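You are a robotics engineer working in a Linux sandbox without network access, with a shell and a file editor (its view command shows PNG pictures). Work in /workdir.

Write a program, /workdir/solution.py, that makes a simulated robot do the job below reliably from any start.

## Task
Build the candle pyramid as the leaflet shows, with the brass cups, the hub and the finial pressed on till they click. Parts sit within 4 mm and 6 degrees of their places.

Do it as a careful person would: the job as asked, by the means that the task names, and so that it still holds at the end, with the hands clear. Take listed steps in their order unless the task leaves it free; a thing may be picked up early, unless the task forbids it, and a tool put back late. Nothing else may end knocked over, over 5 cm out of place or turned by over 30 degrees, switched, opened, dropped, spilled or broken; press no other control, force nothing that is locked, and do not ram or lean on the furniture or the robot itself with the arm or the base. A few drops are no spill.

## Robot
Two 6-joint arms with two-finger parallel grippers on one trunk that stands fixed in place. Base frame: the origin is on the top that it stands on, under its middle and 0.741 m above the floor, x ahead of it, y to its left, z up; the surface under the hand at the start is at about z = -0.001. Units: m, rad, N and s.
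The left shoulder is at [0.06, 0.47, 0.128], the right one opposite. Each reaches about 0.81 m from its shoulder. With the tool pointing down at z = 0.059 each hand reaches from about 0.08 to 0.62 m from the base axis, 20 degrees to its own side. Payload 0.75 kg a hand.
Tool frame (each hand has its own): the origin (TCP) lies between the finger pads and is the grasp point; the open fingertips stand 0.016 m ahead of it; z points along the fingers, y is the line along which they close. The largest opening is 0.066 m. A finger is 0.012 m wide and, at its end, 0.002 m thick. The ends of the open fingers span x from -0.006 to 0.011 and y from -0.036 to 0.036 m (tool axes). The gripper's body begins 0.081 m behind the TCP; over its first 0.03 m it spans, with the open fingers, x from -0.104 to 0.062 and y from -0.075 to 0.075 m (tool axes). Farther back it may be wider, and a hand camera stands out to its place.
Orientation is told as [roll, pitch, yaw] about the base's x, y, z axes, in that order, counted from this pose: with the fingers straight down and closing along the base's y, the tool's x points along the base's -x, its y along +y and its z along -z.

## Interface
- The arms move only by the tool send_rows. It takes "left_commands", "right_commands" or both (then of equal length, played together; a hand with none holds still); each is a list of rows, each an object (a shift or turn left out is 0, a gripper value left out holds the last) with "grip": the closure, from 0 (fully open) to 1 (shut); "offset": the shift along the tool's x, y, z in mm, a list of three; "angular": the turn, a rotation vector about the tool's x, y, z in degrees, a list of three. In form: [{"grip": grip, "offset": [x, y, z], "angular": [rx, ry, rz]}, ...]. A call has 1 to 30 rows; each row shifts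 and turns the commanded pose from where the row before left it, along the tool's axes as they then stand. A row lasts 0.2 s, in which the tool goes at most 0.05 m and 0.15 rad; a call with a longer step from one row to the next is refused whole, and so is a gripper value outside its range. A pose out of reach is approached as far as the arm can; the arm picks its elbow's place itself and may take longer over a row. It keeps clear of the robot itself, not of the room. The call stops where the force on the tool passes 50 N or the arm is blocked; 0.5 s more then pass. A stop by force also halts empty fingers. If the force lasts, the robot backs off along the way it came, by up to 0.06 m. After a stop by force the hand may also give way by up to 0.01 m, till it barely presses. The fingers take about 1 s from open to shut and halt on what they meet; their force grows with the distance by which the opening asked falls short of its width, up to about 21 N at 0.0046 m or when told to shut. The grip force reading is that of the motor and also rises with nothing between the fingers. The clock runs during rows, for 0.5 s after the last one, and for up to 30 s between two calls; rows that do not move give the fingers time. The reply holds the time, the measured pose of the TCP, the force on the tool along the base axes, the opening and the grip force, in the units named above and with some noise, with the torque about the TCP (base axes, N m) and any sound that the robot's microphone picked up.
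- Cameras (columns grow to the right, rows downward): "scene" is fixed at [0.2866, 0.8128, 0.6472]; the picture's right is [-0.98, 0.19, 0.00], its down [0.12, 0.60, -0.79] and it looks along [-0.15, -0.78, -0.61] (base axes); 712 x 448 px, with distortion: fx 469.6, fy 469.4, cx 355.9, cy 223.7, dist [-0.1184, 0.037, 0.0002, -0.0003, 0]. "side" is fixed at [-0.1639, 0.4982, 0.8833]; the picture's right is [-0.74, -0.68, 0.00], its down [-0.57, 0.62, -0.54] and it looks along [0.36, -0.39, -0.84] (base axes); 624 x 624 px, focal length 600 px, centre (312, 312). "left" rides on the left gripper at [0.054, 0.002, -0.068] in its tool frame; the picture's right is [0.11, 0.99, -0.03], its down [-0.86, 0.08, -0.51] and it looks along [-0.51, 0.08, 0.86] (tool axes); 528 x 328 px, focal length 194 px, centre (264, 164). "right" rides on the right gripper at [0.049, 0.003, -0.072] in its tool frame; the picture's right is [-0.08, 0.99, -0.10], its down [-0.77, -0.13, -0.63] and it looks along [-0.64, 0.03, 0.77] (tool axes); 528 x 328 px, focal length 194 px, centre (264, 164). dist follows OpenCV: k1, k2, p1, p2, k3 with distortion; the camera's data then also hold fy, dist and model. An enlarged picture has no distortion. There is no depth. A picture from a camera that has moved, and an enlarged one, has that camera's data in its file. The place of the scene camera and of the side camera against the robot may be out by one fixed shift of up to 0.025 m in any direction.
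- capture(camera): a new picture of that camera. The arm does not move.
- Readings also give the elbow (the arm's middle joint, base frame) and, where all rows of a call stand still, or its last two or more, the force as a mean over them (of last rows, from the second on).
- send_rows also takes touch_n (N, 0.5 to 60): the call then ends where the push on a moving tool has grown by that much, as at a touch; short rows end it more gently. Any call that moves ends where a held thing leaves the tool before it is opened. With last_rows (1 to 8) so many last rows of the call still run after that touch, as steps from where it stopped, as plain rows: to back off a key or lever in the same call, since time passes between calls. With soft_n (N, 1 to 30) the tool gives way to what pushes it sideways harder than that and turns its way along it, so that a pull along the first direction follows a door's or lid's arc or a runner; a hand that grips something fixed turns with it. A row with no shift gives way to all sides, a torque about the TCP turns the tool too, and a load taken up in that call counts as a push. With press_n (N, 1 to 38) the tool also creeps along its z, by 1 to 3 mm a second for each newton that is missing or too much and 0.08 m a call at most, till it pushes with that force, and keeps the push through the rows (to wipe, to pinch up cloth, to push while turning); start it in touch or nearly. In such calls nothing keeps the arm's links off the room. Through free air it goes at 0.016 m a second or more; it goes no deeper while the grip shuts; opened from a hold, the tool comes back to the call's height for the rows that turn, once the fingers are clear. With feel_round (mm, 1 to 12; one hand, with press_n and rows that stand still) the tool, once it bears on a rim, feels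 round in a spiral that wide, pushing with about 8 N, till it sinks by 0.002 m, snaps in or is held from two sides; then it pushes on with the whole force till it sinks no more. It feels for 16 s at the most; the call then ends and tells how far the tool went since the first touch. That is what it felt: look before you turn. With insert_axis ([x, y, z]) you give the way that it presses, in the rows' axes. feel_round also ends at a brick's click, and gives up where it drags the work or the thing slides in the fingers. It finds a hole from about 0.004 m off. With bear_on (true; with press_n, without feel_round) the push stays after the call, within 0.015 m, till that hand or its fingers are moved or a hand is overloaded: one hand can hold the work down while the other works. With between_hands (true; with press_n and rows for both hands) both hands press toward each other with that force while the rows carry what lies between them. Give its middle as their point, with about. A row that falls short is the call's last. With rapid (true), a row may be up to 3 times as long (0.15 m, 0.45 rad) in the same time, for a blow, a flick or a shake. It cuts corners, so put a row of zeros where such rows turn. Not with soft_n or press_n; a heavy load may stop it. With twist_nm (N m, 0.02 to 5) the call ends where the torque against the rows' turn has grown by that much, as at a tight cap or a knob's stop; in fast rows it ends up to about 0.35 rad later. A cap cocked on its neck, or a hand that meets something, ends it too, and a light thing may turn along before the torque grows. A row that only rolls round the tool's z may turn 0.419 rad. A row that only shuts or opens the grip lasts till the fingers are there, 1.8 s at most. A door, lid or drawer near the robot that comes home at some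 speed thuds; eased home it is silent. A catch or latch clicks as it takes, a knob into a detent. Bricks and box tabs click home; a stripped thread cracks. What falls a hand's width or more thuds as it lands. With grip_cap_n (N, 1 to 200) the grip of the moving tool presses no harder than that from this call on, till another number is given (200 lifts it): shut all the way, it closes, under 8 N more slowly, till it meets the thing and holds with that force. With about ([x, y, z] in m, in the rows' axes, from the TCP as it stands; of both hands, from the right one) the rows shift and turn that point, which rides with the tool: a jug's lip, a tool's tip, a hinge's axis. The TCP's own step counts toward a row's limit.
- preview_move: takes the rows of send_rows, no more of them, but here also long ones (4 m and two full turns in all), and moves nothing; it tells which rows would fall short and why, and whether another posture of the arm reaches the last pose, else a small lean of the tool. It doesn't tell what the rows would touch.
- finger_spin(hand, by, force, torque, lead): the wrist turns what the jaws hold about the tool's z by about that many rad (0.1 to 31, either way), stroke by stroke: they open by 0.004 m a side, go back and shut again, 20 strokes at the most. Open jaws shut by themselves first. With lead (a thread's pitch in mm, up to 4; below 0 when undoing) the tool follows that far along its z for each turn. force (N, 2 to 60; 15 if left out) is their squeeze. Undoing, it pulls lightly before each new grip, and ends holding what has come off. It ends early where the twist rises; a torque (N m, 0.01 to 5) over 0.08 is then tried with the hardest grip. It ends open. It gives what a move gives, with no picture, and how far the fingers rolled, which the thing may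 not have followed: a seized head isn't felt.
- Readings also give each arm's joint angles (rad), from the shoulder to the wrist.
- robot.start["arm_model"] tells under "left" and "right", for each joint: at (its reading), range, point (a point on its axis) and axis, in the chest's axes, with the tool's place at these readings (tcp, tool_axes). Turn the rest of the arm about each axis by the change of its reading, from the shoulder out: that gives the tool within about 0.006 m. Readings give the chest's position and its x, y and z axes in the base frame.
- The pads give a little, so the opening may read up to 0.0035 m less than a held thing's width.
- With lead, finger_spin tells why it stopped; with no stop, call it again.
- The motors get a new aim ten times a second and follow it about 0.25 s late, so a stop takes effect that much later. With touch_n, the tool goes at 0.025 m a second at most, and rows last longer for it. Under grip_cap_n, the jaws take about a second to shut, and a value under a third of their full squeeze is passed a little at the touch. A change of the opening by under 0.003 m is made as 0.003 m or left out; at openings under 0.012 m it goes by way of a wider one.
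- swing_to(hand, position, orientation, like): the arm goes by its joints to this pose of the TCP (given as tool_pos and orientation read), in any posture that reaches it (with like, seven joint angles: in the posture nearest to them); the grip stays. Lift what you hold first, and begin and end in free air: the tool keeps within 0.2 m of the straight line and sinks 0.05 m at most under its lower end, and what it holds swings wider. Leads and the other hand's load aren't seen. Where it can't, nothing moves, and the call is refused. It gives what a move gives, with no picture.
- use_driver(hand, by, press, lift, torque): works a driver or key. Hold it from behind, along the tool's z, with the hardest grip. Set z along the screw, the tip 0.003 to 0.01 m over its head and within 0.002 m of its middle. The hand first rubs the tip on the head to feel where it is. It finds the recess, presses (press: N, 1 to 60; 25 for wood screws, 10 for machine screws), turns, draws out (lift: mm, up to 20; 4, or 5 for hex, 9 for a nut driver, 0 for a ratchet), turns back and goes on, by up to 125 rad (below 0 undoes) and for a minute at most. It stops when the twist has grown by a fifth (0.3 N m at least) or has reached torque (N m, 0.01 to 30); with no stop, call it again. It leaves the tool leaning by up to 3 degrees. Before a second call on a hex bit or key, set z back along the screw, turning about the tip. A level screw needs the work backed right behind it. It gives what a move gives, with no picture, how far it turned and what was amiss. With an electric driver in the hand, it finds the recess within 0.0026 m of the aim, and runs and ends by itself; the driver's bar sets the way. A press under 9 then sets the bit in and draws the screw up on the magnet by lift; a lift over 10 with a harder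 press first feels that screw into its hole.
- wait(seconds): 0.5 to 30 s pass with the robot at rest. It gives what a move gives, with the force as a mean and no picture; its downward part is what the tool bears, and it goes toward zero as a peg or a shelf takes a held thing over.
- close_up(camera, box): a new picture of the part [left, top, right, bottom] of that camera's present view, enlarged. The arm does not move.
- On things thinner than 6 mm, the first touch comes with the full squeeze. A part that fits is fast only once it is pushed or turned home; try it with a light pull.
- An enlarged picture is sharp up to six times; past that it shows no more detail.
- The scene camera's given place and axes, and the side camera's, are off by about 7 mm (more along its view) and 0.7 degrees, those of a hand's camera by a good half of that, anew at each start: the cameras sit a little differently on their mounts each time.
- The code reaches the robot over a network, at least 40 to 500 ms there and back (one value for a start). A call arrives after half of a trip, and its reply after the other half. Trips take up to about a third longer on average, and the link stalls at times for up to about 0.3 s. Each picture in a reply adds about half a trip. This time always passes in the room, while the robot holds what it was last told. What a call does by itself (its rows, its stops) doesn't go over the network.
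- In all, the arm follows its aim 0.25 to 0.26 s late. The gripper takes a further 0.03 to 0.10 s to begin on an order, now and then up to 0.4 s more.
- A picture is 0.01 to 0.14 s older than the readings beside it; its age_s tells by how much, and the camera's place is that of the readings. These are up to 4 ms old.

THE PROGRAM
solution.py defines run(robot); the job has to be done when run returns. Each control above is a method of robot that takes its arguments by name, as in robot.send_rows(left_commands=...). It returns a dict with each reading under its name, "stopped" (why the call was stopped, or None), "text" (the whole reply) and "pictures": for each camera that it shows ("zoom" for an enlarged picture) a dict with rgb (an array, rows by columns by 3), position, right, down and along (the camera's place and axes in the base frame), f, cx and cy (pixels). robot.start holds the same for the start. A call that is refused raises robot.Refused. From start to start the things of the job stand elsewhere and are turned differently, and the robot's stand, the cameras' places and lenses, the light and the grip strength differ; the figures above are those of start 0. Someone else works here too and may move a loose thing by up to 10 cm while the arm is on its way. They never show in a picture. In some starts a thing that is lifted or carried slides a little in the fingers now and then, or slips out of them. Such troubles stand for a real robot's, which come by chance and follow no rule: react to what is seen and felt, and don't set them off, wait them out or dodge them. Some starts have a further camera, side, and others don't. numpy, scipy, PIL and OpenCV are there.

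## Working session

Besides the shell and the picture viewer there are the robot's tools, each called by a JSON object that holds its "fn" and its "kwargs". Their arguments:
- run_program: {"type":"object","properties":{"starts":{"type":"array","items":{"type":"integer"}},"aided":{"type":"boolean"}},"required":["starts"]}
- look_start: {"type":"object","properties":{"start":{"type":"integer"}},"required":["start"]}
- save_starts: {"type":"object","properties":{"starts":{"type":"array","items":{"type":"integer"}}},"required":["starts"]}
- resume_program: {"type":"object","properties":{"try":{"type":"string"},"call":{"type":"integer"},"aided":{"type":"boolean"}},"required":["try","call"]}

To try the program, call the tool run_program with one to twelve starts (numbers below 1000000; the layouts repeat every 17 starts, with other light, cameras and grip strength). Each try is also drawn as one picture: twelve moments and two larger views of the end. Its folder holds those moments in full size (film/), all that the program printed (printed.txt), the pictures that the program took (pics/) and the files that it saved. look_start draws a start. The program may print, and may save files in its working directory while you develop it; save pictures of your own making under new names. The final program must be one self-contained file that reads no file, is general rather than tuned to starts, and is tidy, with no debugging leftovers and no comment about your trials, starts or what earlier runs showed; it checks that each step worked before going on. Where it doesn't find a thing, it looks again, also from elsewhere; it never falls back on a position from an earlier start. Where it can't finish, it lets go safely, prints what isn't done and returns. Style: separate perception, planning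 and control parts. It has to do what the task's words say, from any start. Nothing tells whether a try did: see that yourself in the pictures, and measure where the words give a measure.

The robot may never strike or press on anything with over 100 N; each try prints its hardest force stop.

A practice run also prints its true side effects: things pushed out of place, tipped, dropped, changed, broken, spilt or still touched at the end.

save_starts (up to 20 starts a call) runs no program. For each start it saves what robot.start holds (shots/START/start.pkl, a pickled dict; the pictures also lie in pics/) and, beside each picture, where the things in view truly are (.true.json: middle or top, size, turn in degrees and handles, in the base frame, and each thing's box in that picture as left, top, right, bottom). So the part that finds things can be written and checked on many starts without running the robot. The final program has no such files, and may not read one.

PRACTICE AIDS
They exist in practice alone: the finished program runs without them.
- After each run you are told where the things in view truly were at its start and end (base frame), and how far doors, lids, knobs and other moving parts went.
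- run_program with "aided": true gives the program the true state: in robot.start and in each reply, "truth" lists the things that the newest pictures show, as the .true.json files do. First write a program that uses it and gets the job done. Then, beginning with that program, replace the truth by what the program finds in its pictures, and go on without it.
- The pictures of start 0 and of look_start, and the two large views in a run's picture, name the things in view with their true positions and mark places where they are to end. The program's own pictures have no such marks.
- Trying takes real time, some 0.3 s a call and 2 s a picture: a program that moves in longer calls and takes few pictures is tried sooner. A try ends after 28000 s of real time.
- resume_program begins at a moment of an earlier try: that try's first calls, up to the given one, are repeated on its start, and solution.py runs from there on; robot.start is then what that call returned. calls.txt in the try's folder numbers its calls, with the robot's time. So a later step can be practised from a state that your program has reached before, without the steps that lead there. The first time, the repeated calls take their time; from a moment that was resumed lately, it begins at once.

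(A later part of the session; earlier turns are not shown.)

```bash
cd /workdir && cat src/c_kit.py src/d_body.py
```

```text
# ======================================================================================
# The kit. A part's frame lies at the end that goes into its seat, with z up as built.
# ======================================================================================

WARM, RED, GREY, WHITE = range(4)
ROUND = 24
TRAY_HEIGHT = 17.5
BASE_HEIGHT, PIN_TOP, SHAFT_TOP, PILLAR_TOP, PEG = 16, 64, 145, 139, 12
HUB_HEIGHT, HUB_TOP, CUP_TOP = 18, 36, 27
PILLAR_HOLES = [(-60, 0), (60, 0)]
CUP_HOLES = list(itertools.product((-56.2, 56.2), repeat=2))
VANE_HOLES = spins(6) @ shift(18, 0, HUB_HEIGHT)

Pinch = namedtuple("Pinch", "x z width cost", defaults=[0.0])


@dataclass(eq=False)
class Kind:
    """One sort of thing. The fingers pinch it along its y axis."""
    name: str
    colour: int
    shape: Shape
    count: int = 1
    symmetry: int = ROUND
    pinches: tuple = ()
    stowed: tuple = ()
    reversible: bool = False
    clicks: bool = False

    @cached_property
    def filling(self):
        """Points all through the solids."""
        points = self.shape.centre + self.shape.extent * dice.uniform(-1, 1, (20000, 3))
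        return points[np.any([solid.distance(points) < -0.8 for solid in self.shape.solids], 0)]

    @cached_property
    def rests(self):
        """The poses in which it stays put on level ground."""
        skin = self.shape.skin - self.filling.mean(0)
        faces, wobbles = ConvexHull(skin).equations, (spins(12) @ turn_y(12 * DEG))[:, :3, 2]
        found = []
        for down, height in zip(faces[:, :3], -faces[:, 3]):
            stands = (faces @ np.r_[height * down, 1]).max() < 1e-6
            if stands and (skin @ apply(turn_onto(UP, down), wobbles).T).max(0).min() > height:
                if self.symmetry > 2:
                    down = np.array([math.hypot(*down[:2]), 0, down[2]])
                if all(angle_between(down, other) > 12 * DEG for other in found):
                    found.append(down)
        tips = [turn_onto(down, -UP) for down in found]
        return [rise(-apply(tip, self.shape.skin)[:, 2].min()) @ tip for tip in tips]

    @cached_property
    def poses(self):
        """The ways it may be met with, short of a shift and turn on the table."""
        loose = [rise(ground) @ rest for ground in (0, TRAY_HEIGHT) for rest in self.rests] if self.pinches else []
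        return [*self.stowed, *loose]


def vane_shape():
    peg = Block([(x * half, y * half, z) for half, z in ((2, 0), (3, 1.5), (3, PEG)) for x in (-1, 1) for y in (-1, 1)])
    blade = np.array([(x, y * half, z) for x, half in ((32, 8.3), (80, 21), (92, 16))
                      for y in (-1, 1) for z in (-1.5, 1.5)])
    return Shape([peg, box((-4.6, 34.2), (-5, 5), (PEG, 24.8)), Block(apply(rise(18.3) @ turn_x(30 * DEG), blade))])


def pillar_shape():
    half = [(3.7, 0), (5, 2), (5, PEG), (8, PEG), (8, 24), (6.2, 28.5), (8, 33), (8, 51), (7, 59)]
    return Shape([Turned([*half, (8, PILLAR_TOP / 2), *[(r, PILLAR_TOP - z) for r, z in half[::-1]]])])


def base_shape():
    corners = apply(spins(8) @ turn_z(22.5 * DEG), np.array([(113.65, 0, 0), (113.65, 0, BASE_HEIGHT)]))
    holes = [round_hole(*at, BASE_HEIGHT, 5.3) for at in PILLAR_HOLES]
    holes += [round_hole(*at, BASE_HEIGHT, 4.3) for at in CUP_HOLES]
    pin = Turned([(2.5, BASE_HEIGHT), (2.5, PIN_TOP - 1), (1.5, PIN_TOP)])
    return Shape([Block(corners.reshape(-1, 3), 1.5), pin], holes, grain=12)


BASE = Kind("base", WARM, base_shape(), symmetry=2, stowed=(rise(0),))
TURNTABLE = Kind(
    "turntable", WARM,
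    Shape([Turned([(42, 0), (42, 7), (41, 8), (8, 8), (8, 60), (6, 64), (3, 64), (3, 144), (2, SHAFT_TOP)])],
          bulk=[Turned([(39, 8), (39, 20), (31, 44)])], grain=8),
    pinches=(Pinch(0, 100, 6), Pinch(0, 122, 6, 0.3), Pinch(0, 78, 6, 0.3)))
PILLAR = Kind(
    "pillar", WARM, pillar_shape(), count=2, reversible=True, stowed=(rise(5.5),),
    pinches=(Pinch(0, 122, 16), Pinch(0, 98, 16, 0.3), Pinch(0, 70, 16, 1.0)))
BEAM = Kind(
    "beam", WARM,
    Shape([box((-73, 73), (-11, 11), (0, PEG))],
          [round_hole(x, 0, z, radius + wider, facing) for x, radius in ((-60, 5.25), (0, 4), (60, 5.25))
           for z, wider, facing in ((PEG, 0, 1), (0, 1.5, -1))]),
    symmetry=2, stowed=(rise(9) @ turn_y(7 * DEG), rise(16) @ turn_y(13 * DEG)),
    pinches=(Pinch(0, 8.5, 22), Pinch(22, 8.5, 22, 0.6), Pinch(-22, 8.5, 22, 0.6)))
CUP = Kind(
    "cup", WARM,
    Shape([Turned([(2.9, 0), (4, 1.5), (4, 9), (11, 9), (15, 12), (15, 13), (9.85, 13), (9.85, CUP_TOP)], 0.7)],
          [round_hole(0, 0, CUP_TOP, 8.5)]),
    count=4, clicks=True, stowed=(rise(9.4),), pinches=(Pinch(0, 23, 19.7), Pinch(0, 24.5, 19.7, 0.4)))
CANDLE = Kind(
    "candle", RED, Shape([Turned([(5.8, 0), (7, 2), (7, 58), (2, 68.5)])], bulk=[Turned([(1, 68.5), (1, 75.5)])]),
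    count=4, stowed=(rise(4.9),), pinches=(Pinch(0, 52, 14), Pinch(0, 38, 14, 0.4)))
HUB = Kind(
    "hub", WARM,
    Shape([Turned([(27, 0), (27, HUB_HEIGHT), (3, HUB_HEIGHT), (3, HUB_TOP - 1), (2.3, HUB_TOP)])],
          [square_hole(pose, 3.2) for pose in VANE_HOLES] + [round_hole(0, 0, 0, 3.3, -1)]),
    symmetry=6, clicks=True, pinches=(Pinch(0, 11, 54), Pinch(0, 13, 54, 0.3)))
VANE = Kind(
    "vane", WARM, vane_shape(), count=6, symmetry=1, stowed=(rise(22.8) @ turn_y(4 * DEG),),
    pinches=(Pinch(14, 20.5, 10), Pinch(21, 20.5, 10, 0.2), Pinch(17, 22.5, 10, 0.5)))
FINIAL = Kind(
    "finial", RED,
    Shape([Turned([(8.5, 0), (8.5, 16), (6.5, 20), (9, 27), (7.5, 34), (0.1, 47)], 0.7)], [round_hole(0, 0, 0, 4.5, -1)]),
    clicks=True, pinches=(Pinch(0, 27.5, 18),))
CANDLE_TRAY = Kind(
    "candle tray", GREY,
    Shape([box((-94.5, 194), (-114.3, 114.3), (0, 18.4), 3)],
          [round_hole(-62, y, 18.4, 4.85) for y in (-87, -29, 29, 87)], grain=25),
    symmetry=1, stowed=(rise(0),))
VANE_TRAY = Kind(
    "vane tray", GREY,
    Shape([box((-213, 76.5), (-115, 115), (0, 16.3), 3), box((-65, 65), (-27, 27), (16.3, 33.9), 3)], grain=25),
    symmetry=1, stowed=(rise(0),))

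# The steps of the leaflet: which parts go where on which host, and how deep they slide in.
Step = namedtuple("Step", "kind host places depth")
STEPS = (
    Step(TURNTABLE, BASE, [rise(19)], PIN_TOP - 19),
    Step(PILLAR, BASE, [shift(*at, BASE_HEIGHT - PEG) for at in PILLAR_HOLES], PEG),
    Step(BEAM, BASE, [rise(BASE_HEIGHT + PILLAR_TOP - 2 * PEG)], 33),
    Step(CUP, BASE, [shift(*at, BASE_HEIGHT - 9) for at in CUP_HOLES], 9),
    Step(CANDLE, CUP, [rise(13)], CUP_TOP - 13),
    Step(HUB, TURNTABLE, [rise(SHAFT_TOP - 14)], 14),
    Step(VANE, HUB, VANE_HOLES @ rise(-PEG), PEG),
    Step(FINIAL, HUB, [rise(HUB_TOP - 14)], 14))


def leaflet_kind(size):
    """The leaflet is an A3 sheet whatever the size of the kit."""
    sheet = box((0, 3), (-210 * size, 210 * size), (0, 297 * size), 4)
    return Kind("leaflet", WHITE, Shape([sheet], grain=25), symmetry=1, stowed=(rise(3) @ turn_y(30 * DEG),))


# ======================================================================================
# The robot's body, in its own millimetres.
# ======================================================================================

SIDES = {"left": 1, "right": -1}
JOINT_AXES = (2, 1, 1, 2, 1, 2)
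JOINT_PLACES = np.array([(0, 0, 0), (0, 0, 0), (59.6, 0, 300), (0, 0, 200), (0, 0, 100), (0, 0, 199.7)])
JOINT_RANGE = np.array([(-2.4, -1.5, 0.5, -2.2, 0.3, -2.9), (2.4, 1.15, 2.95, 2.2, 2.15, 2.9)])
FINGERS_DOWN = turn_y(math.pi)
PINCH_POINT = np.array([2.5, 0, 11])
FULL_GAP = 66


def finger_shape(sign):
    sections = ((16.5, (-6, 11), (0, 2.5)), (-35, (-24, 24), (4.5, 26)), (-50, (-27, 27), (5.5, 27)),
                (-72, (-19, 19), (5.5, 28)))
    return Shape([Block([(x, sign * y, z) for z, xs, ys in sections for x in xs for y in ys], 20)], grain=7)


FINGERS = {sign: finger_shape(sign) for sign in (1, -1)}
PALM = Shape([box((-18, 26), (-75, 75), (-96, -72), 20), box((-40, 15), (-20, 20), (-135, -96), 20),
              box((18, 64), (-14, 14), (-92, -64), 20), box((-112, -40), (-23, 23), (-134, -92), 20),
              Turned([(45, -215), (45, -135)], 20)], grain=18)
FOREARM = Shape([Turned([(42, -30), (42, 300)], 20)], grain=35)
UPPER_ARM = Shape([box((-35, 35), (-45, 45), (0, 325), 20)], grain=35)
FOOT = Shape([Turned([(75, -140), (75, -45), (62, -45), (62, 45)], 20)], grain=35)
PLATE = Shape([box((-105, 105), (-105, 215), (-140, -112), 20)], grain=35)
MAST = Shape([Turned([(55, 0), (55, 130), (35, 150), (20, 400)], 20)], grain=35)


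def shoulder_of(side):
    return np.array([60, 470 * SIDES[side], 128.0])


def link_poses(joints, size=1.0):
    """The pose of each link against the shoulder; the last one is the tool's."""
    poses = []
    for i, (axis, place) in enumerate(zip(JOINT_AXES, JOINT_PLACES)):
        step = turn_about(axis, joints[..., i])
        step[..., :3, 3] = place * size
        poses.append(poses[-1] @ step if poses else step)
    return poses


def joints_for(tool, size=1.0):
    """The joint angles that give these tool poses against the shoulder; NaN beyond reach."""
    wrist = tool[..., :3, 3] / size - JOINT_PLACES[5, 2] * tool[..., :3, 2]
    upper, lower, span = norm(JOINT_PLACES[2]), JOINT_PLACES[3:5, 2].sum(), norm(wrist, axis=-1)
    crook = math.atan2(JOINT_PLACES[2, 0], JOINT_PLACES[2, 2])
    span = np.where((norm(wrist[..., :2], axis=-1) > 110) & (span < upper + lower), span, np.nan)
    waist = np.arctan2(wrist[..., 1], wrist[..., 0])
    shoulder = (np.arctan2(norm(wrist[..., :2], axis=-1), wrist[..., 2]) - crook
                - np.arccos((upper ** 2 + span ** 2 - lower ** 2) / (2 * upper * span)))
    elbow = crook + np.arccos((span ** 2 - upper ** 2 - lower ** 2) / (2 * upper * lower))
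    rest = (turn_z(waist) @ turn_y(shoulder + elbow)).swapaxes(-1, -2) @ tool
    return np.stack([waist, shoulder, elbow, np.arctan2(rest[..., 1, 2], rest[..., 0, 2]),
                     np.arccos(np.clip(rest[..., 2, 2], -1, 1)), np.arctan2(rest[..., 2, 1], -rest[..., 2, 0])], -1)


def in_range(joints, slack=0.0):
    return ((joints > JOINT_RANGE[0] - slack) & (joints < JOINT_RANGE[1] + slack)).all(-1)


def read_tool(reply, side):
    """The tool's pose against its shoulder, as the motors tell it."""
    roll, pitch, yaw = reply[f"{side}_orientation"]
    place = 1000 * np.array(reply[f"{side}_tool_pos"]) - shoulder_of(side)
    return shift(*place) @ turn_z(yaw) @ turn_y(pitch) @ turn_x(roll) @ FINGERS_DOWN


def read_camera(data, side):
    """A hand camera's pose against its shoulder, as the motors tell it."""
    left, _, right = np.linalg.svd(np.array([data["right"], data["down"], data["along"]]).T)
    pose = shift(*(1000 * np.array(data["position"]) - shoulder_of(side)))
    pose[:3, :3] = left @ right
    return pose
```

```bash
cd /workdir && cat src/e_belief.py src/f_pictures.py
```

```text
# ======================================================================================
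# Perception: one joint estimate of the arms' calibration and of where everything is.
# ======================================================================================

PICTURE_JITTER = np.repeat([0.2, 0.06 * DEG], 3)

Sighting = namedtuple("Sighting", "thing picture seen rows offset")


class Belief:
    """A Gaussian prior over all unknowns, and the sightings that are not yet folded into it."""

    def __init__(self):
        self.unknowns, self.sightings = [], []
        self.drift, self.prior = np.zeros(0), np.zeros((0, 0))
        self.covariance = self.prior

    def commit(self):
        for unknown in self.unknowns:
            unknown.anchor = unknown.value
        self.sightings, self.drift, self.prior = [], 0 * self.drift, self.covariance

    def enrol(self, unknown, covariance):
        self.commit()
        slot = slice(len(self.drift), len(self.drift) + len(covariance))
        self.unknowns.append(unknown)
        self.drift = np.zeros(slot.stop)
        self.prior = self.covariance = np.pad(self.prior, (0, len(covariance)))
        self.prior[slot, slot] = covariance
        return slot

    def learn(self, sightings):
        """Solves for all unknowns, and for a small error in the pose of each picture."""
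        self.sightings += sightings
        pictures = list(dict.fromkeys(sighting.picture for sighting in self.sightings))
        count = len(self.drift)
        state = np.r_[self.drift, np.zeros(6 * len(pictures))]
        stiffness = np.eye(len(state))
        stiffness[:count, :count] = inverse(self.prior)
        for step in range(4):
            normal, pull = stiffness.copy(), -stiffness @ state
            for thing, picture, seen, rows, offset in self.sightings:
                expected = inverse(picture.pose()) @ thing.pose(picture.posture)
                jitter = count + 6 * pictures.index(picture) + np.arange(6)
                slope = np.zeros((6, len(state)))
                slope[:, :count] = rows @ thing.jacobian_in(picture)
                slope[:, jitter] = rows @ adjoint(inverse(expected)) * PICTURE_JITTER
                misfit = offset - rows @ twist_of(inverse(seen) @ expected) - slope[:, jitter] @ state[jitter]
                weight = 1 / (1 + misfit @ misfit / 12) if step > 1 else 1
                normal += weight * slope.T @ slope
                pull += weight * slope.T @ misfit
            state += np.linalg.solve(normal, pull)
            self.drift = state[:count]
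            for unknown in self.unknowns:
                unknown.update()
        covariance = inverse(normal)[:count, :count]
        self.covariance = (covariance + covariance.T) / 2


class Unknown:
    def __init__(self, belief, value, covariance):
        self.belief, self.anchor, self.value = belief, value, value
        self.slot = belief.enrol(self, covariance)

    def update(self):
        self.value = self.anchor + self.belief.drift[self.slot]

    def loosen(self, covariance):
        """Allows that it has changed by about this much."""
        self.belief.commit()
        self.belief.prior[self.slot, self.slot] += covariance


class Frame(Unknown):
    """A pose against a parent: another frame, an arm's tool or, with None, the table."""

    def __init__(self, belief, parent, value, covariance):
        super().__init__(belief, value, covariance)
        self.parent = parent

    def update(self):
        self.value = self.anchor @ nudge(self.belief.drift[self.slot])

    def pose(self, posture=None):
        return self.parent.pose(posture) @ self.value if self.parent else self.value

    def jacobian(self, posture):
        result = self.parent.jacobian(posture) if self.parent else np.zeros((6, len(self.belief.drift)))
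        result[:, self.slot] = adjoint(self.pose(posture))
        return result

    def jacobian_in(self, picture):
        """How the unknowns move this frame against the picture's camera, in its own axes."""
        change = self.jacobian(picture.posture) - picture.chain.camera.jacobian(picture.posture)
        return adjoint(inverse(self.pose(picture.posture))) @ change

    def put(self, parent, pose, covariance):
        """Forgets what was known and starts anew from this pose, riding on this parent."""
        self.belief.commit()
        self.parent = parent
        self.anchor = self.value = inverse(parent.pose()) @ pose if parent else pose
        self.belief.prior[self.slot, :] = self.belief.prior[:, self.slot] = 0
        self.loosen(covariance)


class Thing(Frame):
    seat, pinch, lost = None, None, False

    def __init__(self, belief, kind, pose, covariance):
        super().__init__(belief, None, pose, covariance)
        self.kind = kind

    def centre(self):
        return apply(self.pose(), self.kind.shape.centre)

    def skin(self):
        return apply(self.pose(), self.kind.shape.skin)

    def stir(self, mm, degrees):
        """Allows that it has moved by about this much along and about the table's axes."""
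        self.loosen(level_doubt(self.kind, self.pose(), mm, degrees))

    def body(self):
        return Body(self, self.kind.shape, self.pose())


def level_doubt(kind, pose, mm, degrees):
    """Deviations along and about the table's axes at the thing's centre."""
    return doubt(np.array(mm), np.array(degrees), inverse(pose) @ shift(*apply(pose, kind.shape.centre)))


class Chain:
    """An arm as it truly stands. A posture gives the joint readings and finger gap of each chain."""

    def __init__(self, belief, side, size, start):
        self.belief, self.side, self.scale = belief, side, size
        self.read(start)
        self.lens, self.gain = start["pictures"][side], np.ones(3, np.float32)
        self.bracket = inverse(read_tool(start, side)) @ read_camera(self.lens, side)
        self.mount = Frame(belief, None, np.eye(4), doubt(np.array([7, 7, 9]), 0.6))
        self.offsets = Unknown(belief, np.zeros(6), np.diag(np.square([0.025, 0.025, 0.025, 0.06, 0.05, 0.06])))
        self.camera = Frame(belief, self, self.bracket, doubt(5, 0.5))

    def read(self, reply):
        self.joints = joints_for(read_tool(reply, self.side))
        self.gap = 1000 * reply[f"{self.side}_finger_gap"]

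    @property
    def size(self):
        return self.scale.value[0]

    def shoulder(self):
        return shift(*self.size * shoulder_of(self.side)) @ self.mount.value

    def links(self, joints):
        shoulder = self.shoulder()
        return [shoulder @ pose for pose in link_poses(joints + self.offsets.value, self.size)]

    def tool(self, joints):
        return self.links(joints)[-1]

    def pose(self, posture=None):
        return self.tool(posture[self][0] if posture else self.joints)

    def solve(self, tool):
        return joints_for(inverse(self.shoulder()) @ tool, self.size) - self.offsets.value

    def screws(self, joints, point):
        """How each joint shifts this point of the hand and turns the hand."""
        links = np.array(self.links(joints))
        axes = links[range(6), :3, JOINT_AXES]
        return np.hstack([np.cross(axes, point - links[:, :3, 3]), axes]).T

    def jacobian(self, posture):
        result = np.zeros((6, len(self.belief.drift)))
        result[:, self.mount.slot] = adjoint(self.shoulder())
        result[:, self.offsets.slot] = self.screws(posture[self][0], np.zeros(3))
        result[:3, self.scale.slot] = self.pose(posture)[:3, 3:] / self.size
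        return result

    def bodies(self, joints, gap):
        """Fingers, palm, forearm and upper arm; their poses include the robot's size."""
        links, grow = self.links(joints), np.diag([self.size] * 3 + [1])
        fingers = [Body(self, shape, links[5] @ grow @ shift(0, sign * gap / 2, 0)) for sign, shape in FINGERS.items()]
        return fingers + [Body(self, shape, links[i] @ grow) for shape, i in ((PALM, 5), (FOREARM, 2), (UPPER_ARM, 1))]

    def stand(self):
        pose = self.shoulder() @ turn_z(math.pi * (SIDES[self.side] < 0)) @ np.diag([self.size] * 3 + [1])
        return [Body(None, FOOT, pose), Body(None, PLATE, pose)]


# ======================================================================================
# Perception: matching a shape's edges to pictures.
# ======================================================================================

DIRECTIONS = 12
DARK_LEVEL = 20


def contrast(change):
    """A change of colour, with hue counting for more than brightness."""
    mean = change.mean(-1, keepdims=True)
    return mean + 2.5 * (change - mean)


def ramp(values, low, high):
    return np.clip((values - low) / (high - low), 0, 1)


def balance(images):
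    """Gains that undo a camera's tint and exposure. The bluest things in this room are the grey ones."""
    tones = np.log(np.vstack([cv2.resize(np.float32(image), (132, 82), interpolation=cv2.INTER_AREA).reshape(-1, 3)
                              for image in images]) + 1)
    brightness, yellow = tones.mean(1, keepdims=True), tones[:, 1] - tones[:, 2]
    tint = np.median((tones - brightness)[yellow <= np.percentile(yellow, 30)], 0)
    return np.float32(130 * np.exp(-tint - np.percentile(brightness, 80)))


class View:
    """What a hand camera takes in, with the arms in a given posture."""

    def __init__(self, chain, posture, lens):
        self.chain, self.posture = chain, posture
        self.focal, self.centre = lens["f"], np.array([lens["cx"], lens["cy"]]) - 0.5
        self.size = np.array(np.shape(lens["rgb"])[1::-1])

    def pose(self):
        return self.chain.camera.pose(self.posture)

    def project(self, points):
        local = apply(inverse(self.pose()), points)
        return local[..., :2] / np.maximum(local[..., 2:], 1) * self.focal + self.centre

    def robot_screens(self):
        return [body for chain, stance in self.posture.items()
                for body in chain.bodies(*stance)[:2 if chain is self.chain else None]]

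    def shows(self, points, screens):
        """Which of the points are in the picture and not hidden by the robot or these bodies."""
        pixels, eye = self.project(points), self.pose()[:3, 3]
        shown = ((pixels > 3) & (pixels < self.size - 4)).all(1)
        for _, shape, pose in screens + self.robot_screens():
            into = inverse(pose)
            shown[shown] = ~shape.hides(apply(into, points[shown]), apply(into, eye), 0.3)
        return shown


class Picture(View):
    def __init__(self, chain, posture, data):
        super().__init__(chain, posture, data)
        self.raw = cv2.GaussianBlur(np.float32(data["rgb"]), (0, 0), 0.7)
        self.ridge_maps = {}

    @cached_property
    def image(self):
        return self.raw * self.chain.gain

    @cached_property
    def edge_maps(self):
        """How strong an edge each pixel shows, for each direction."""
        tone = np.log(self.image + DARK_LEVEL)
        gx, gy = contrast(cv2.Sobel(tone, -1, 1, 0) / 8), contrast(cv2.Sobel(tone, -1, 0, 1) / 8)
        xx, xy, yy = (gx * gx).mean(2), (gx * gy).mean(2), (gy * gy).mean(2)
        maps = []
        for i in range(DIRECTIONS):
            c, s = math.cos(i * math.pi / DIRECTIONS), math.sin(i * math.pi / DIRECTIONS)
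            across = c * c * xx + 2 * c * s * xy + s * s * yy
            energy = np.maximum(across - 5 * (xx + yy - across), 0)
            maps.append(np.uint8(255 * energy / (energy + 0.045 ** 2)))
        return maps

    def ridges(self, tolerance):
        """The edge maps, widened by this many pixels."""
        if tolerance not in self.ridge_maps:
            width = 2 * tolerance + 1
            self.ridge_maps[tolerance] = np.array([
                cv2.blur(cv2.dilate(layer, np.ones((width, width))), (width, width)) for layer in self.edge_maps])
        return self.ridge_maps[tolerance]

    def crossings(self, pixels, normals, reach):
        """The edges met along each normal: their offsets, and their strengths from 0 to 1."""
        steps = np.arange(-reach - 1.5, reach + 1.6, 0.5)
        line = pixels[:, None] + steps[:, None] * normals[:, None]
        aside = 1.5 * normals[:, None, ::-1] * [1, -1]
        lines = [cv2.remap(self.image, np.float32(line + side * aside), None, cv2.INTER_CUBIC,
                           borderMode=cv2.BORDER_REPLICATE) for side in (-1, 0, 1)]
        profile = sum(lines) / 3
        level = cv2.blur(profile, (13, 1))[:, 1:-1] + DARK_LEVEL
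        change = profile[:, 2:] - profile[:, :-2]
        across = (contrast(change / level) ** 2).mean(2)
        along = (contrast((lines[2] - lines[0])[:, 1:-1] / (3 * level)) ** 2).mean(2)
        steepness = norm(contrast(change), axis=2)
        before, here, after = steepness[:, :-2], steepness[:, 1:-1], steepness[:, 2:]
        energy = np.maximum(across - 3 * along, 0)[:, 1:-1] * ((here >= before) & (here > after))
        offsets = steps[2:-2] + np.clip(0.25 * (before - after) / np.minimum(before - 2 * here + after, -1e-6), -1, 1)
        return offsets, energy / (energy + 0.03 ** 2)

    def colour_map(self, colour):
        """How much each pixel has this colour, and how much it tells about it."""
        red, green, blue = np.moveaxis(np.log(self.image + 5), 2, 0)
        warm, reddish = ramp(red - green, 0.05, 0.12), ramp(red - 2 * green + blue, 0.3, 0.5)
        glare = ramp(self.raw[..., 0], 225, 245)
        if colour == WARM:
            return warm * (1 - reddish), np.maximum(warm, 1 - 0.9 * glare)
        if colour == RED:
            return reddish, np.maximum(reddish, 1 - 0.9 * glare)
        pale = ramp(red - green, -0.12, -0.06)
        return pale * ramp(blue, math.log(160), math.log(200)) if colour == WHITE else pale, 1 - warm


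class Outline:
    """The edges that a shape should show in a picture, and how a twist of the shape moves them."""

    def __init__(self, picture, shape, pose, screens, spacing):
        self.picture, self.seen = picture, inverse(picture.pose()) @ pose
        points, planes, sorts = shape.edges(inverse(self.seen)[:3, 3], spacing / picture.focal)
        shown = picture.shows(apply(pose, points), screens)
        points, self.sorts, axes = points[shown], sorts[shown], self.seen[:3, :3]
        local = apply(self.seen, points)
        rays, self.scales = local[:, :2] / local[:, 2:], picture.focal / local[:, 2]
        self.pixels = rays * picture.focal + picture.centre
        self.normals = unit(planes[shown] @ axes[:2].T)
        slope = (axes[:2] - rays[:, :, None] * axes[2]) * self.scales[:, None, None]
        self.motion = np.concatenate([slope, np.cross(points[:, None], slope)], 2)
        self.across = (self.motion * self.normals[:, :, None]).sum(1)
        self.weights = np.where(self.sorts == CREASE, 0.3, 1.0)

    def scores(self, twists, tolerance):
        some = slice(None, None, len(self.pixels) // 150 + 1)
        moved = self.pixels[some, :, None] + self.motion[some] @ twists.T + 0.5
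        column, row = (np.clip(moved[:, i], 0, self.picture.size[i] - 1).astype(int) for i in range(2))
        heading = np.arctan2(self.normals[some, 1], self.normals[some, 0])
        layer = np.round(heading * DIRECTIONS / math.pi).astype(int) % DIRECTIONS
        return some.step * self.weights[some] @ self.picture.ridges(tolerance)[layer[:, None], row, column] / 255


def search(outlines, covariance):
    """The twist, drawn from this covariance, that lays the outlines best on the pictures' edges."""
    root = np.linalg.cholesky(covariance + doubt(0.01, 0.01))
    across = np.vstack([outline.across for outline in outlines]) @ root
    grip, total = across.T @ across / len(across), sum(outline.weights.sum() for outline in outlines)
    draws = np.vstack([np.zeros(6), dice.normal(size=(1500, 6))])
    for tolerance in [t for t in (16, 8, 4) if t < math.sqrt(np.trace(grip)) / 2] + [2, 2, 1]:
        scores = sum(outline.scores(draws @ root.T, tolerance) for outline in outlines) / total
        best = draws[np.argsort(0.004 * (draws ** 2).sum(1) - scores)[:20]]
        scatter = np.linalg.cholesky(inverse(3 * np.eye(6) + 3 * grip / tolerance ** 2))
        draws = np.vstack([best, np.repeat(best, 30, 0) + dice.normal(size=(600, 6)) @ scatter.T])
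    return root @ draws[0]


Match = namedtuple("Match", "outline information pull found count")


def snap(outlines, covariance, origin, reach):
    """Draws the outlines onto the nearest edges. Gives the twist and each picture's match."""
    crossings = [outline.picture.crossings(outline.pixels, outline.normals, reach) for outline in outlines]
    stiffness, twist = inverse(covariance + doubt(0.01, 0.01)), np.zeros(6)
    for slack in np.geomspace(reach, max(1.0, reach / 3), 5):
        matches = []
        for outline, (offsets, strengths) in zip(outlines, crossings):
            misses = (offsets - (outline.across @ twist)[:, None]) / np.hypot(slack, 0.2 * outline.scales)[:, None]
            support = strengths / (1 + misses ** 2) ** 2
            chosen = np.arange(len(support)), support.argmax(1)
            weights = support[chosen] * min(0.5, 15 / len(support)) / (0.4 ** 2 + (0.2 * outline.scales) ** 2)
            found = outline.weights @ (strengths / (1 + misses ** 4)).max(1)
            matches.append(Match(outline, (outline.across.T * weights) @ outline.across,
                                 (outline.across.T * weights) @ offsets[chosen], found, outline.weights.sum()))
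        twist = np.linalg.solve(stiffness + sum(match.information for match in matches),
                                stiffness @ origin + sum(match.pull for match in matches))
    return twist, matches


def outlines_of(shape, pose, pictures, screens, spacing=2.0):
    outlines = [Outline(picture, shape, pose, screens, spacing) for picture in pictures]
    return [outline for outline in outlines if outline.weights.sum() >= 10]


def fit(shape, guess, covariance, pictures, screens):
    """The pose near the guess at which the shape matches the pictures, and the matches."""
    pose, matches = guess, []
    for share in (1.0, 0.15):
        outlines = outlines_of(shape, pose, pictures, screens, 3.0)
        if outlines:
            pose = pose @ nudge(search(outlines, share * covariance))
    for reach in (4, 2.5):
        outlines = outlines_of(shape, pose, pictures, screens)
        twist, matches = snap(outlines, covariance, twist_of(inverse(pose) @ guess), reach)
        pose = pose @ nudge(twist)
    return pose, matches


def quality(matches):
    """The share of the expected edges that the pictures show."""
    return sum(match.found for match in matches) / (sum(match.count for match in matches) + 3)


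def sighting_of(thing, match):
    rows = np.linalg.cholesky(match.information + inverse(doubt(1000, 1000))).T
    return Sighting(thing, match.outline.picture, match.outline.seen, rows, np.linalg.solve(rows.T, match.pull))
```

```bash
cd /workdir && cat src/g_finding.py src/h_planning.py
```

```text
# ======================================================================================
# Perception: finding things and keeping track of them.
# ======================================================================================

WORK_AREA = np.array([(-20, -540), (700, 540)])
GOOD_MATCH, SURE_MATCH = 0.45, 0.68

Find = namedtuple("Find", "score pose")


def ground_under(places, bodies):
    """The height of the table, or of a tray or the base, at these places."""
    points, heights = np.c_[places, np.full(len(places), 8.0)], np.zeros(len(places))
    for owner, shape, pose in bodies:
        if owner and owner.kind in (BASE, CANDLE_TRAY, VANE_TRAY):
            heights[shape.solids[0].distance(apply(inverse(pose), points)) < 0] = TRAY_HEIGHT
    return heights


class ColourHull:
    """Where, over an area of the table, the pictures show a kind's colour that no known body explains."""

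    def __init__(self, kind, pictures, area, bodies):
        self.kind, self.cell = kind, max(2.5, kind.shape.radius / 25)
        self.border = int(kind.shape.radius / self.cell) + 6
        self.corner = area[0] - self.border * self.cell
        self.rows, self.columns = ((area[1] - area[0]) / self.cell).astype(int) + 2 * self.border
        self.places = self.corner + self.cell * lattice(range(self.rows), range(self.columns))
        self.raised = ground_under(self.places, bodies) > 0
        known = [body for body in bodies if body.owner is None or body.owner.kind.colour in (kind.colour, WHITE)]
        top = max(apply(pose, kind.shape.skin)[:, 2].max() for pose in kind.poses)
        self.heights = (np.arange(int(top / (2 * self.cell)) + 1) + 0.5) * 2 * self.cell
        layers = (len(self.heights), self.rows, self.columns)
        votes, voters, least = (np.full(layers, value, np.float32) for value in (0.1, 0.3, 1.0))
        for picture in pictures:
            evidence = self.evidence(picture, known)
            for i, height in enumerate(self.heights):
                vote, voter = cv2.split(self.warp(evidence, picture, height))
                votes[i] += vote
                voters[i] += voter
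                np.minimum(least[i], vote + 1 - voter, out=least[i])
        self.support = votes / voters
        self.solid = np.minimum(least, self.support)

    def evidence(self, picture, known):
        likeness, telling = map(np.float32, picture.colour_map(self.kind.colour))
        for _, shape, pose in known + picture.robot_screens():
            points = apply(pose, shape.skin)
            points = points[apply(inverse(picture.pose()), points)[:, 2] > 3]
            if len(points):
                rim = cv2.convexHull(np.int32(picture.project(points)))
                cv2.fillConvexPoly(telling, rim, 0)
                cv2.polylines(telling, [rim], True, 0, 3)
        row, column = np.indices(telling.shape)
        right, down, ahead = picture.pose()[2, :3]
        telling[right * (column - picture.centre[0]) + down * (row - picture.centre[1]) + ahead * picture.focal > 0] = 0
        return cv2.merge([likeness * telling, telling])

    def warp(self, image, picture, height):
        grid = np.array([(0, self.cell, self.corner[0]), (self.cell, 0, self.corner[1]), (0, 0, height), (0, 0, 1)])
        lens = np.array([(picture.focal, 0, picture.centre[0]), (0, picture.focal, picture.centre[1]), (0, 0, 1)])
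        return cv2.warpPerspective(image, lens @ inverse(picture.pose())[:3] @ grid, (self.columns, self.rows),
                                   flags=cv2.INTER_LINEAR | cv2.WARP_INVERSE_MAP)

    def lookup(self, volume, cells, points):
        layer = np.clip(points[:, 2] / (2 * self.cell), 0, len(self.heights) - 1).astype(int)
        row, column = np.round(points[:, :2] / self.cell).astype(int).T
        return volume.ravel()[cells[:, None] + (layer * self.rows + row) * self.columns + column].mean(1)

    def surround(self, pose):
        """Points close beside the shape as it is seen from above."""
        shape = self.kind.shape
        points = shape.centre + (shape.extent + 3 * self.cell) * dice.uniform(-1, 1, (6000, 3))
        points = points[(abs(shape.distance(points) - 2 * self.cell) < 0.5 * self.cell) & (apply(pose, points)[:, 2] > 0)]
        for height in (1e4, -1e4):
            points = points[~shape.hides(points, apply(inverse(pose), height * UP), self.cell)]
        return scattered(points, 30)

    def scores(self, rest):
        """How well the colour fills the shape but not its surroundings, for its turns and likely places."""
        kind = self.kind
        core = kind.filling[norm(kind.filling - kind.filling.mean(0), axis=1).argmin()]
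        rest = shift(*-apply(rest, core)[:2], 0) @ rest
        cells = np.arange(self.rows * self.columns).reshape(self.rows, -1)
        cells = cells[self.border:-self.border, self.border:-self.border].ravel()
        cells = cells[self.raised[cells] == (apply(rest, kind.shape.skin)[:, 2].min() > 3)]
        cells = cells[self.lookup(self.support, cells, apply(rest, core[None])) > 0.35]
        poses = spins(1 if kind.symmetry > 2 and abs(rest[2, 2]) > 0.99 else 48) @ rest
        inside, beside = np.vstack([kind.filling[:20], scattered(kind.filling[:500], 15)]), self.surround(rest)
        scores = np.array([self.lookup(self.support, cells, apply(pose, inside))
                           - self.lookup(self.solid, cells, apply(pose, beside)) for pose in poses])
        return scores, poses, self.places[cells]

    def guesses(self, count):
        """The likeliest poses at each of so many separate places."""
        tables = [self.scores(rest) for rest in self.kind.poses]
        for _ in range(count):
            scores, _, places = max(tables, key=lambda table: table[0].max(initial=0))
            best = scores.max(initial=0)
            if best < 0.15:
                return
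            middle, found = places[scores.max(0).argmax()], []
            for scores, poses, places in tables:
                near = norm(places - middle, axis=1) < np.clip(0.6 * self.kind.shape.radius, 20, 45)
                here, scores[:, near] = scores * near, 0
                for _ in range(3):
                    if here.max(initial=0) > 0.65 * best:
                        i, j = np.unravel_index(here.argmax(), here.shape)
                        found.append(Find(here[i, j], shift(*places[j], 0) @ poses[i]))
                        here[np.cos((np.arange(len(poses)) - i) * 2 * math.pi / len(poses)) > 0.77] = 0
            yield sorted(found, key=lambda find: -find.score)[:12]


def refined(kind, guess, pictures, screens):
    """The guess fitted to the edges in its clearest pictures."""
    points = apply(guess.pose, kind.filling[:30])
    clearest = sorted(pictures, key=lambda picture: -picture.shows(points, screens).mean() ** 2
                      * picture.focal / norm(picture.pose()[:3, 3] - points[0]))[:3]
    slack = max(3, kind.shape.radius / 20)
    height, tilt = (20, 4) if kind is BASE else (3, 5) if kind.pinches else (0.5, 0.5)
    covariance = level_doubt(kind, guess.pose, (slack, slack, height), (tilt, tilt, 20 if kind.symmetry > 2 else 5))
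    pose, matches = fit(kind.shape, guess.pose, covariance, clearest, screens)
    return Find(quality(matches) + 0.2 * (guess.score - 0.6), pose)


def overlap(shape, pose, other):
    return (shape.distance(apply(inverse(other) @ pose, shape.skin)) < 2).mean() > 0.05


class Scene:
    """Both arms and all the things that have been found."""

    def __init__(self, start):
        self.belief, self.things = Belief(), []
        size = Unknown(self.belief, np.ones(1), np.diag([0.05 ** 2]))
        self.chains = [Chain(self.belief, side, size, start) for side in SIDES]
        for chain in self.chains:
            chain.gain = balance([chain.lens["rgb"]])
        self.surveyed = False

    def posture(self):
        return {chain: (chain.joints, chain.gap) for chain in self.chains}

    def of(self, kind):
        return [thing for thing in self.things if thing.kind is kind]

    def bodies(self, *without):
        return [thing.body() for thing in self.things if thing not in without and not thing.lost]

    def add(self, kind, pose, covariance):
        self.things.append(Thing(self.belief, kind, pose, covariance))
        return self.things[-1]

    def observe(self, thing, pictures):
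        """Looks for the thing about where it should be, learns from what is seen and tells the quality."""
        shape, screens = thing.kind.shape, self.bodies(thing)
        slope = thing.jacobian_in(pictures[0])
        covariance = slope @ self.belief.covariance @ slope.T + doubt(0.3, 0.1)
        pose, _ = fit(shape, thing.pose(), covariance, pictures, screens)
        matches = [snap([outline], doubt(0.7, 0.7, shift(*shape.centre)), np.zeros(6), 3)[1][0]
                   for outline in outlines_of(shape, pose, pictures, screens)]
        if quality(matches) > GOOD_MATCH:
            self.belief.learn([sighting_of(thing, match) for match in matches if quality([match]) > 0.7 * GOOD_MATCH])
        return quality(matches)

    def finds(self, kind, pictures, area, count, without=None):
        """Up to so many poses, best first, at which the pictures show a thing of this kind that is not yet known."""
        screens = self.bodies(without)
        stands = [body for chain in self.chains for body in chain.stand()]
        found, chosen = [], []
        for guesses in ColourHull(kind, pictures, area, screens + stands).guesses(2 * count + 8):
            found.append(max((refined(kind, guess, pictures, screens) for guess in guesses), key=lambda find: find.score))
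            chosen = []
            for find in sorted(found, key=lambda find: -find.score):
                if find.score > GOOD_MATCH and not any(overlap(kind.shape, find.pose, other.pose) for other in chosen):
                    chosen.append(find)
            if sum(find.score > SURE_MATCH for find in chosen) >= count:
                break
        return [find.pose for find in chosen[:count]]


# ======================================================================================
# Planning: free space, routes, places to look from, and grips.
# ======================================================================================

FAR, HOVER, REGRIP_COST = 40.0, 25.0, 2.5
JOINT_LEVERS = np.array([520, 520, 380, 240, 240, 110])
WALL = Shape([box((690, 900), (-900, 900), (0, 900), 200), box((560, 900), (-900, 900), (430, 900), 200)], grain=200)
UNSEEN = Shape([box((0, 900), (-600, 600), (0, 170), 200), box((450, 900), (-600, 600), (0, 270), 200)], grain=200)


def parked(chain):
    return chain.solve(shift(260, 400 * SIDES[chain.side], 290) @ FINGERS_DOWN)


def travel(a, b):
    """About how far the hand moves between two sets of joint angles."""
    return norm((b - a) * JOINT_LEVERS, axis=-1)


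class Space:
    """What one arm, and the thing it holds, has to keep clear of."""

    def __init__(self, scene, chain, without=(), other_joints=None):
        self.chain = chain
        self.loads = [thing for thing in scene.things if thing.parent is chain and thing not in without]
        other = next(other for other in scene.chains if other is not chain)
        fixtures = (MAST, WALL) if scene.surveyed else (MAST, WALL, UNSEEN)
        bodies = scene.bodies(*without, *self.loads) + chain.stand() + other.stand()
        bodies += [Body(None, shape, np.eye(4)) for shape in fixtures]
        for joints in [other.joints] if other_joints is None else other_joints:
            bodies += other.bodies(joints, FULL_GAP)
        self.shapes = [body.shape for body in bodies]
        self.berths = np.array([25.0 * (body.owner is other) for body in bodies])
        self.into = inverse(np.array([body.pose for body in bodies]))
        self.centres = np.array([shape.centre for shape in self.shapes])[:, None]
        self.extents = np.array([shape.extent for shape in self.shapes])[:, None]

    def clearance_of(self, shape, poses):
        points, slack = apply(poses, shape.skin), max(0.0, 0.4 * (shape.grain - 8))
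        result = np.minimum(points[..., 2].min(1), FAR)
        outside = np.maximum(abs(apply(self.into, apply(poses, shape.centre[None])[:, 0]) - self.centres) - self.extents, 0)
        near = norm(outside, axis=2) < shape.radius + FAR + self.berths[:, None]
        for i in np.flatnonzero(near.any(1)):
            local = apply(self.into[i], points[near[i]])
            close = (abs(local - self.centres[i]) < self.extents[i] + FAR / 2 + self.berths[i] + slack).all(2)
            gaps = np.full(close.shape, FAR)
            gaps[close] = self.shapes[i].distance(local[close]) - self.berths[i] - slack
            result[near[i]] = np.minimum(result[near[i]], gaps.min(1))
        return result

    def clearance(self, joints, gap):
        """The room left round the arm and its load, for each set of joint angles."""
        bodies = self.chain.bodies(joints, gap)[:-1]
        bodies += [Body(load, load.kind.shape, self.chain.tool(joints) @ load.value) for load in self.loads]
        return np.minimum.reduce([self.clearance_of(shape, poses) for _, shape, poses in bodies])

    def passable(self, a, b, margin):
        path = np.linspace(a, b, int(travel(a, b) / 14) + 2)
        return all(self.clearance(part, self.chain.gap).min() > margin for part in (path[::5], path))

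    def ladder(self, joints):
        """Ever higher poses above this one, as far as the way up is free."""
        rungs = [joints]
        margin = min(5.0, self.clearance(joints[None], self.chain.gap)[0] - 2)
        for step in (15, 25, 30, 40, 40, 50, 50):
            higher = self.chain.solve(rise(step) @ self.chain.tool(rungs[-1]))
            if not in_range(higher):
                higher = rungs[-1] - np.eye(6)[1] * step / JOINT_LEVERS[1]
            if not (in_range(higher) and self.passable(rungs[-1], higher, margin)):
                break
            rungs.append(higher)
        return rungs

    def route(self, goal):
        """Joint angles that lead up, across and down to the goal, or None."""
        up, down = self.ladder(self.chain.joints), self.ladder(goal)
        room_up, room_down = (self.clearance(np.array(rungs), self.chain.gap) for rungs in (up, down))
        pairs = sorted(itertools.product(range(len(up)), range(len(down))), key=sum)
        for margin, detour in ((15, []), (7, []), (7, [parked(self.chain)])):
            for i, j in pairs:
                across = [up[i], *detour, down[j]]
                if min(room_up[i], room_down[j]) > margin and all(self.passable(a, b, margin) for a, b in zip(across, across[1:])):
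                    return up[:i] + across + down[:j][::-1]
        return None


def vantage_points(chain, target, distances, elevations, count=3000):
    """Random joint angles with which the hand's camera looks at the target."""
    azimuth, roll = dice.uniform(0, 2 * math.pi, (2, count))
    cameras = shift(*target) @ turn_z(azimuth) @ turn_y(-(90 + dice.uniform(*elevations, count)) * DEG)
    cameras[:, :3, 3] -= cameras[:, :3, 2] * dice.uniform(*distances, (count, 1))
    cameras = cameras @ turn_z(roll) @ turn_x(dice.uniform(-0.3, -0.1, count)) @ turn_y(dice.uniform(-0.3, 0.3, count))
    joints = chain.solve(cameras @ inverse(chain.camera.value))
    return joints[in_range(joints) & (abs(joints[:, 3]) < 1.7)]


def calibration_views(scene, chain, base):
    """Looks at the base, those first whose outcome is least sure."""
    joints = vantage_points(chain, base.centre(), (250, 400), (40, 88))[:120]
    joints = joints[Space(scene, chain).clearance(joints, FULL_GAP) > 16]

    def surprise(angles):
        slope = base.jacobian_in(View(chain, {chain: (angles, FULL_GAP)}, chain.lens))
        return np.linalg.slogdet(doubt(0.4, 0.2) + slope @ scene.belief.covariance @ slope.T)[1]

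    return sorted(joints, key=surprise, reverse=True)


def clear_views(space, points, screens, posture, distance, elevation, unlike=()):
    """Looks at the points from about this distance and elevation, the clearest first.

    `unlike` holds eye positions whose line of sight should not be repeated.
    """
    chain, target = space.chain, points.mean(0)
    joints = np.vstack([chain.joints, vantage_points(chain, target, (0.7 * distance, 1.7 * distance), (10, 88))])
    sight = (chain.tool(joints) @ chain.camera.value)[:, :3, 3] - target
    costs = ((np.arcsin(unit(sight)[:, 2]) / DEG - elevation) / 25) ** 2 + (np.log(norm(sight, axis=1) / distance) / 0.6) ** 2
    costs += travel(chain.joints, joints) / 1500
    for eye in unlike:
        costs += 2 * ramp(unit(sight) @ unit(eye - target), 0.6, 1)
    batches = np.array_split(costs.argsort(), len(costs) // 60 + 1)
    free = (i for batch in batches for i in batch[space.clearance(joints[batch], FULL_GAP) > 16])
    order = list(itertools.islice(free, 25))
    for i in order:
        view = View(chain, {**posture, chain: (joints[i], FULL_GAP)}, chain.lens)
        costs[i] += 5 * (1 - view.shows(points, screens).mean())
    return joints[sorted(order, key=lambda i: costs[i])]


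Grip = namedtuple("Grip", "chain pinch pose")
Stop = namedtuple("Stop", "pose lift seat")
Move = namedtuple("Move", "chain pinch hold stop spin")


def grips_of(kind, chain):
    """The ways to hold a part such that only the finger pads touch it."""
    for pinch, flip, pitch in itertools.product(kind.pinches, spins(1 if kind.symmetry > 2 else 2), range(-180, 180, 10)):
        pose = shift(pinch.x, 0, pinch.z) @ turn_y(pitch * DEG) @ flip @ FINGERS_DOWN @ shift(*-PINCH_POINT * chain.size)
        skin = apply(inverse(pose), kind.shape.skin) / chain.size
        beyond_pads = abs(skin[:, 1]) > pinch.width / 2 / chain.size + 0.5
        room = [finger.distance(skin[beyond_pads] - (0, sign * pinch.width / 2 / chain.size, 0)).min(initial=FAR)
                for sign, finger in FINGERS.items()]
        if min(room) > 0.5 and PALM.distance(skin).min() > 8:
            yield Grip(chain, pinch, pose)


def like_turns(kind):
    """The turns that leave a part the same to the fingers and to its seat."""
    turns = spins(ROUND if kind.symmetry > 2 else kind.symmetry)
    return np.vstack([turns, turns @ rise(2 * kind.shape.centre[2]) @ FINGERS_DOWN]) if kind.reversible else turns


def open_gap(chain, pinch):
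    return min(FULL_GAP, pinch.width / chain.size + 13)


def awkwardness(chain, tools, lifts):
    """A cost for working at these tool poses and straight above them; infinite where the arm cannot."""
    costs = 1.2 * np.arccos(np.clip(-tools[..., 2, 2], -1, 1)) ** 2 + 12 * tools[..., 2, 1] ** 2
    upright = (tools[..., 2, 2] < -0.3) & (abs(tools[..., 2, 1]) < 0.6)
    low = tools[upright]
    high = low.copy()
    high[:, 2, 3] += np.broadcast_to(lifts, upright.shape)[upright]
    joints = chain.solve(np.array([low, high]))
    tight = ramp(joints, JOINT_RANGE[0] + 0.35, JOINT_RANGE[0]) + ramp(joints, JOINT_RANGE[1] - 0.2, JOINT_RANGE[1])
    costs[upright] += np.where(in_range(joints).all(0), 0.8 * (tight.max(0) ** 2).sum(1), np.inf)
    return np.where(upright, costs, np.inf)


def cheapest_chain(costs, goals):
    """Stops and grips, by turns, from stop 0 to one of the goals, given the cost of each grip at each stop."""
    reached, trail, best, steps = np.r_[0, np.full(len(costs) - 1, np.inf)], [], np.inf, None
    for _ in range(4):
        holding = reached[:, None] + costs
        arriving = holding.min(0) + costs + REGRIP_COST
        reached = arriving.min(1)
        trail.append((holding.argmin(0), arriving.argmin(1)))
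        if reached[goals].min() < best:
            best, steps = reached[goals].min(), [goals[reached[goals].argmin()]]
            for source, grip in trail[::-1]:
                steps = [source[grip[steps[0]]], grip[steps[0]], *steps]
    return steps


def lay_bys(scene, thing):
    """Ways to set a part down on the bare table, near either arm and between them."""
    kind, places = thing.kind, lattice(range(60, 470, 15), range(-500, 500, 15), [8])
    bodies = scene.bodies(thing) + [Body(None, MAST, np.eye(4))] + [body for chain in scene.chains for body in chain.stand()]
    room = np.minimum.reduce([shape.distance(apply(inverse(pose), places)) for _, shape, pose in bodies])
    for wish in ((150, 0), (200, 200), (200, -200), (400, 400), (400, -400)):
        place = places[(np.minimum(room, kind.shape.radius + 35) - 0.2 * norm(places[:, :2] - wish, axis=1)).argmax()]
        for rest in kind.rests:
            rest = shift(*-apply(rest, kind.shape.centre)[:2], 0) @ rest
            for spin in spins(1 if kind.symmetry > 2 and abs(rest[2, 2]) > 0.99 else 8):
                yield Stop(shift(*place[:2], 0) @ spin @ rest, HOVER, None)


def plan_move(scene, thing, goals):
    """The first move on the best way to bring a thing, held or not, to one of the goals; or None."""
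    turns = like_turns(thing.kind)
    stops = [Stop(thing.pose(), HOVER, None), *goals, *lay_bys(scene, thing)]
    held = [Grip(thing.parent, thing.pinch, inverse(thing.value))] if thing.parent in scene.chains else []
    grips = held + [grip for chain in scene.chains for grip in grips_of(thing.kind, chain)]
    spaces = {chain: Space(scene, chain, [thing], other_joints=[]) for chain in scene.chains}
    poses, lifts = np.array([stop.pose @ turns for stop in stops]), np.array([[stop.lift] for stop in stops])
    costs = np.stack([awkwardness(grip.chain, poses @ grip.pose, lifts) + grip.pinch.cost / 2 for grip in grips], 1)
    if held:
        costs[0], costs[0, 0, 0] = np.inf, 0
    least, checked = costs.min(2), {(0, 0)} if held else set()
    while steps := cheapest_chain(least, np.arange(1, 1 + len(goals))):
        unchecked = {(steps[i + side], steps[i]) for i in range(1, len(steps), 2) for side in (-1, 1)} - checked
        if not unchecked:
            grip, (take, leave) = grips[steps[1]], turns[costs[steps[:3:2], steps[1]].argmin(1)]
            return Move(grip.chain, grip.pinch, take @ grip.pose, stops[steps[2]], leave @ inverse(take))
        for s, g in unchecked:
            chain, pinch, pose = grips[g]
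            usable = np.isfinite(costs[s, g])
            tools = np.vstack([rise(share * stops[s].lift) @ poses[s, usable] @ pose for share in (0, 0.5, 1)])
            room = spaces[chain].clearance(chain.solve(tools), open_gap(chain, pinch)).reshape(3, -1)
            costs[s, g, usable] += np.where(room.min(0) > 0.7, 2.5 * (ramp(room, 10, 0) ** 2).mean(0), np.inf)
            least[s, g] = costs[s, g].min()
        checked |= unchecked
    return None


class Seat(namedtuple("Seat", "host step index")):
    """Where a part belongs."""

    def pose(self):
        return self.host.pose() @ self.step.places[self.index]

    def stop(self):
        return Stop(self.pose(), self.step.depth + 14, self)

    def guides(self, scene):
        """The things that the part has to find on its way in."""
        return scene.of(TURNTABLE) + scene.of(PILLAR) if self.step.kind is BEAM else [self.host]

    def gates(self, scene):
        """For each mouth or tip on the way in: the pose to head for, and the height above it where they meet."""
        pose = self.pose()
        if self.step.kind is not BEAM:
            return [(pose, self.step.depth)]
        shaft, *pegs = (apply(inverse(pose) @ guide.pose(), 2 * guide.kind.shape.centre * UP) for guide in self.guides(scene))
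        (x, y, _), (run, side, _) = np.mean(pegs, 0), pegs[1] - pegs[0]
        spin = turn_z(math.atan(side / run))
        return [(pose @ shift(*shaft[:2], 0) @ spin, shaft[2]), (pose @ shift(x, y, 0) @ spin, PEG)]


def free_seats(scene, step):
    taken = [(part.seat.host, part.seat.index) for part in scene.of(step.kind) if part.seat]
    return [Seat(host, step, index) for host in scene.of(step.host) for index in range(len(step.places))
            if (host, index) not in taken]
```

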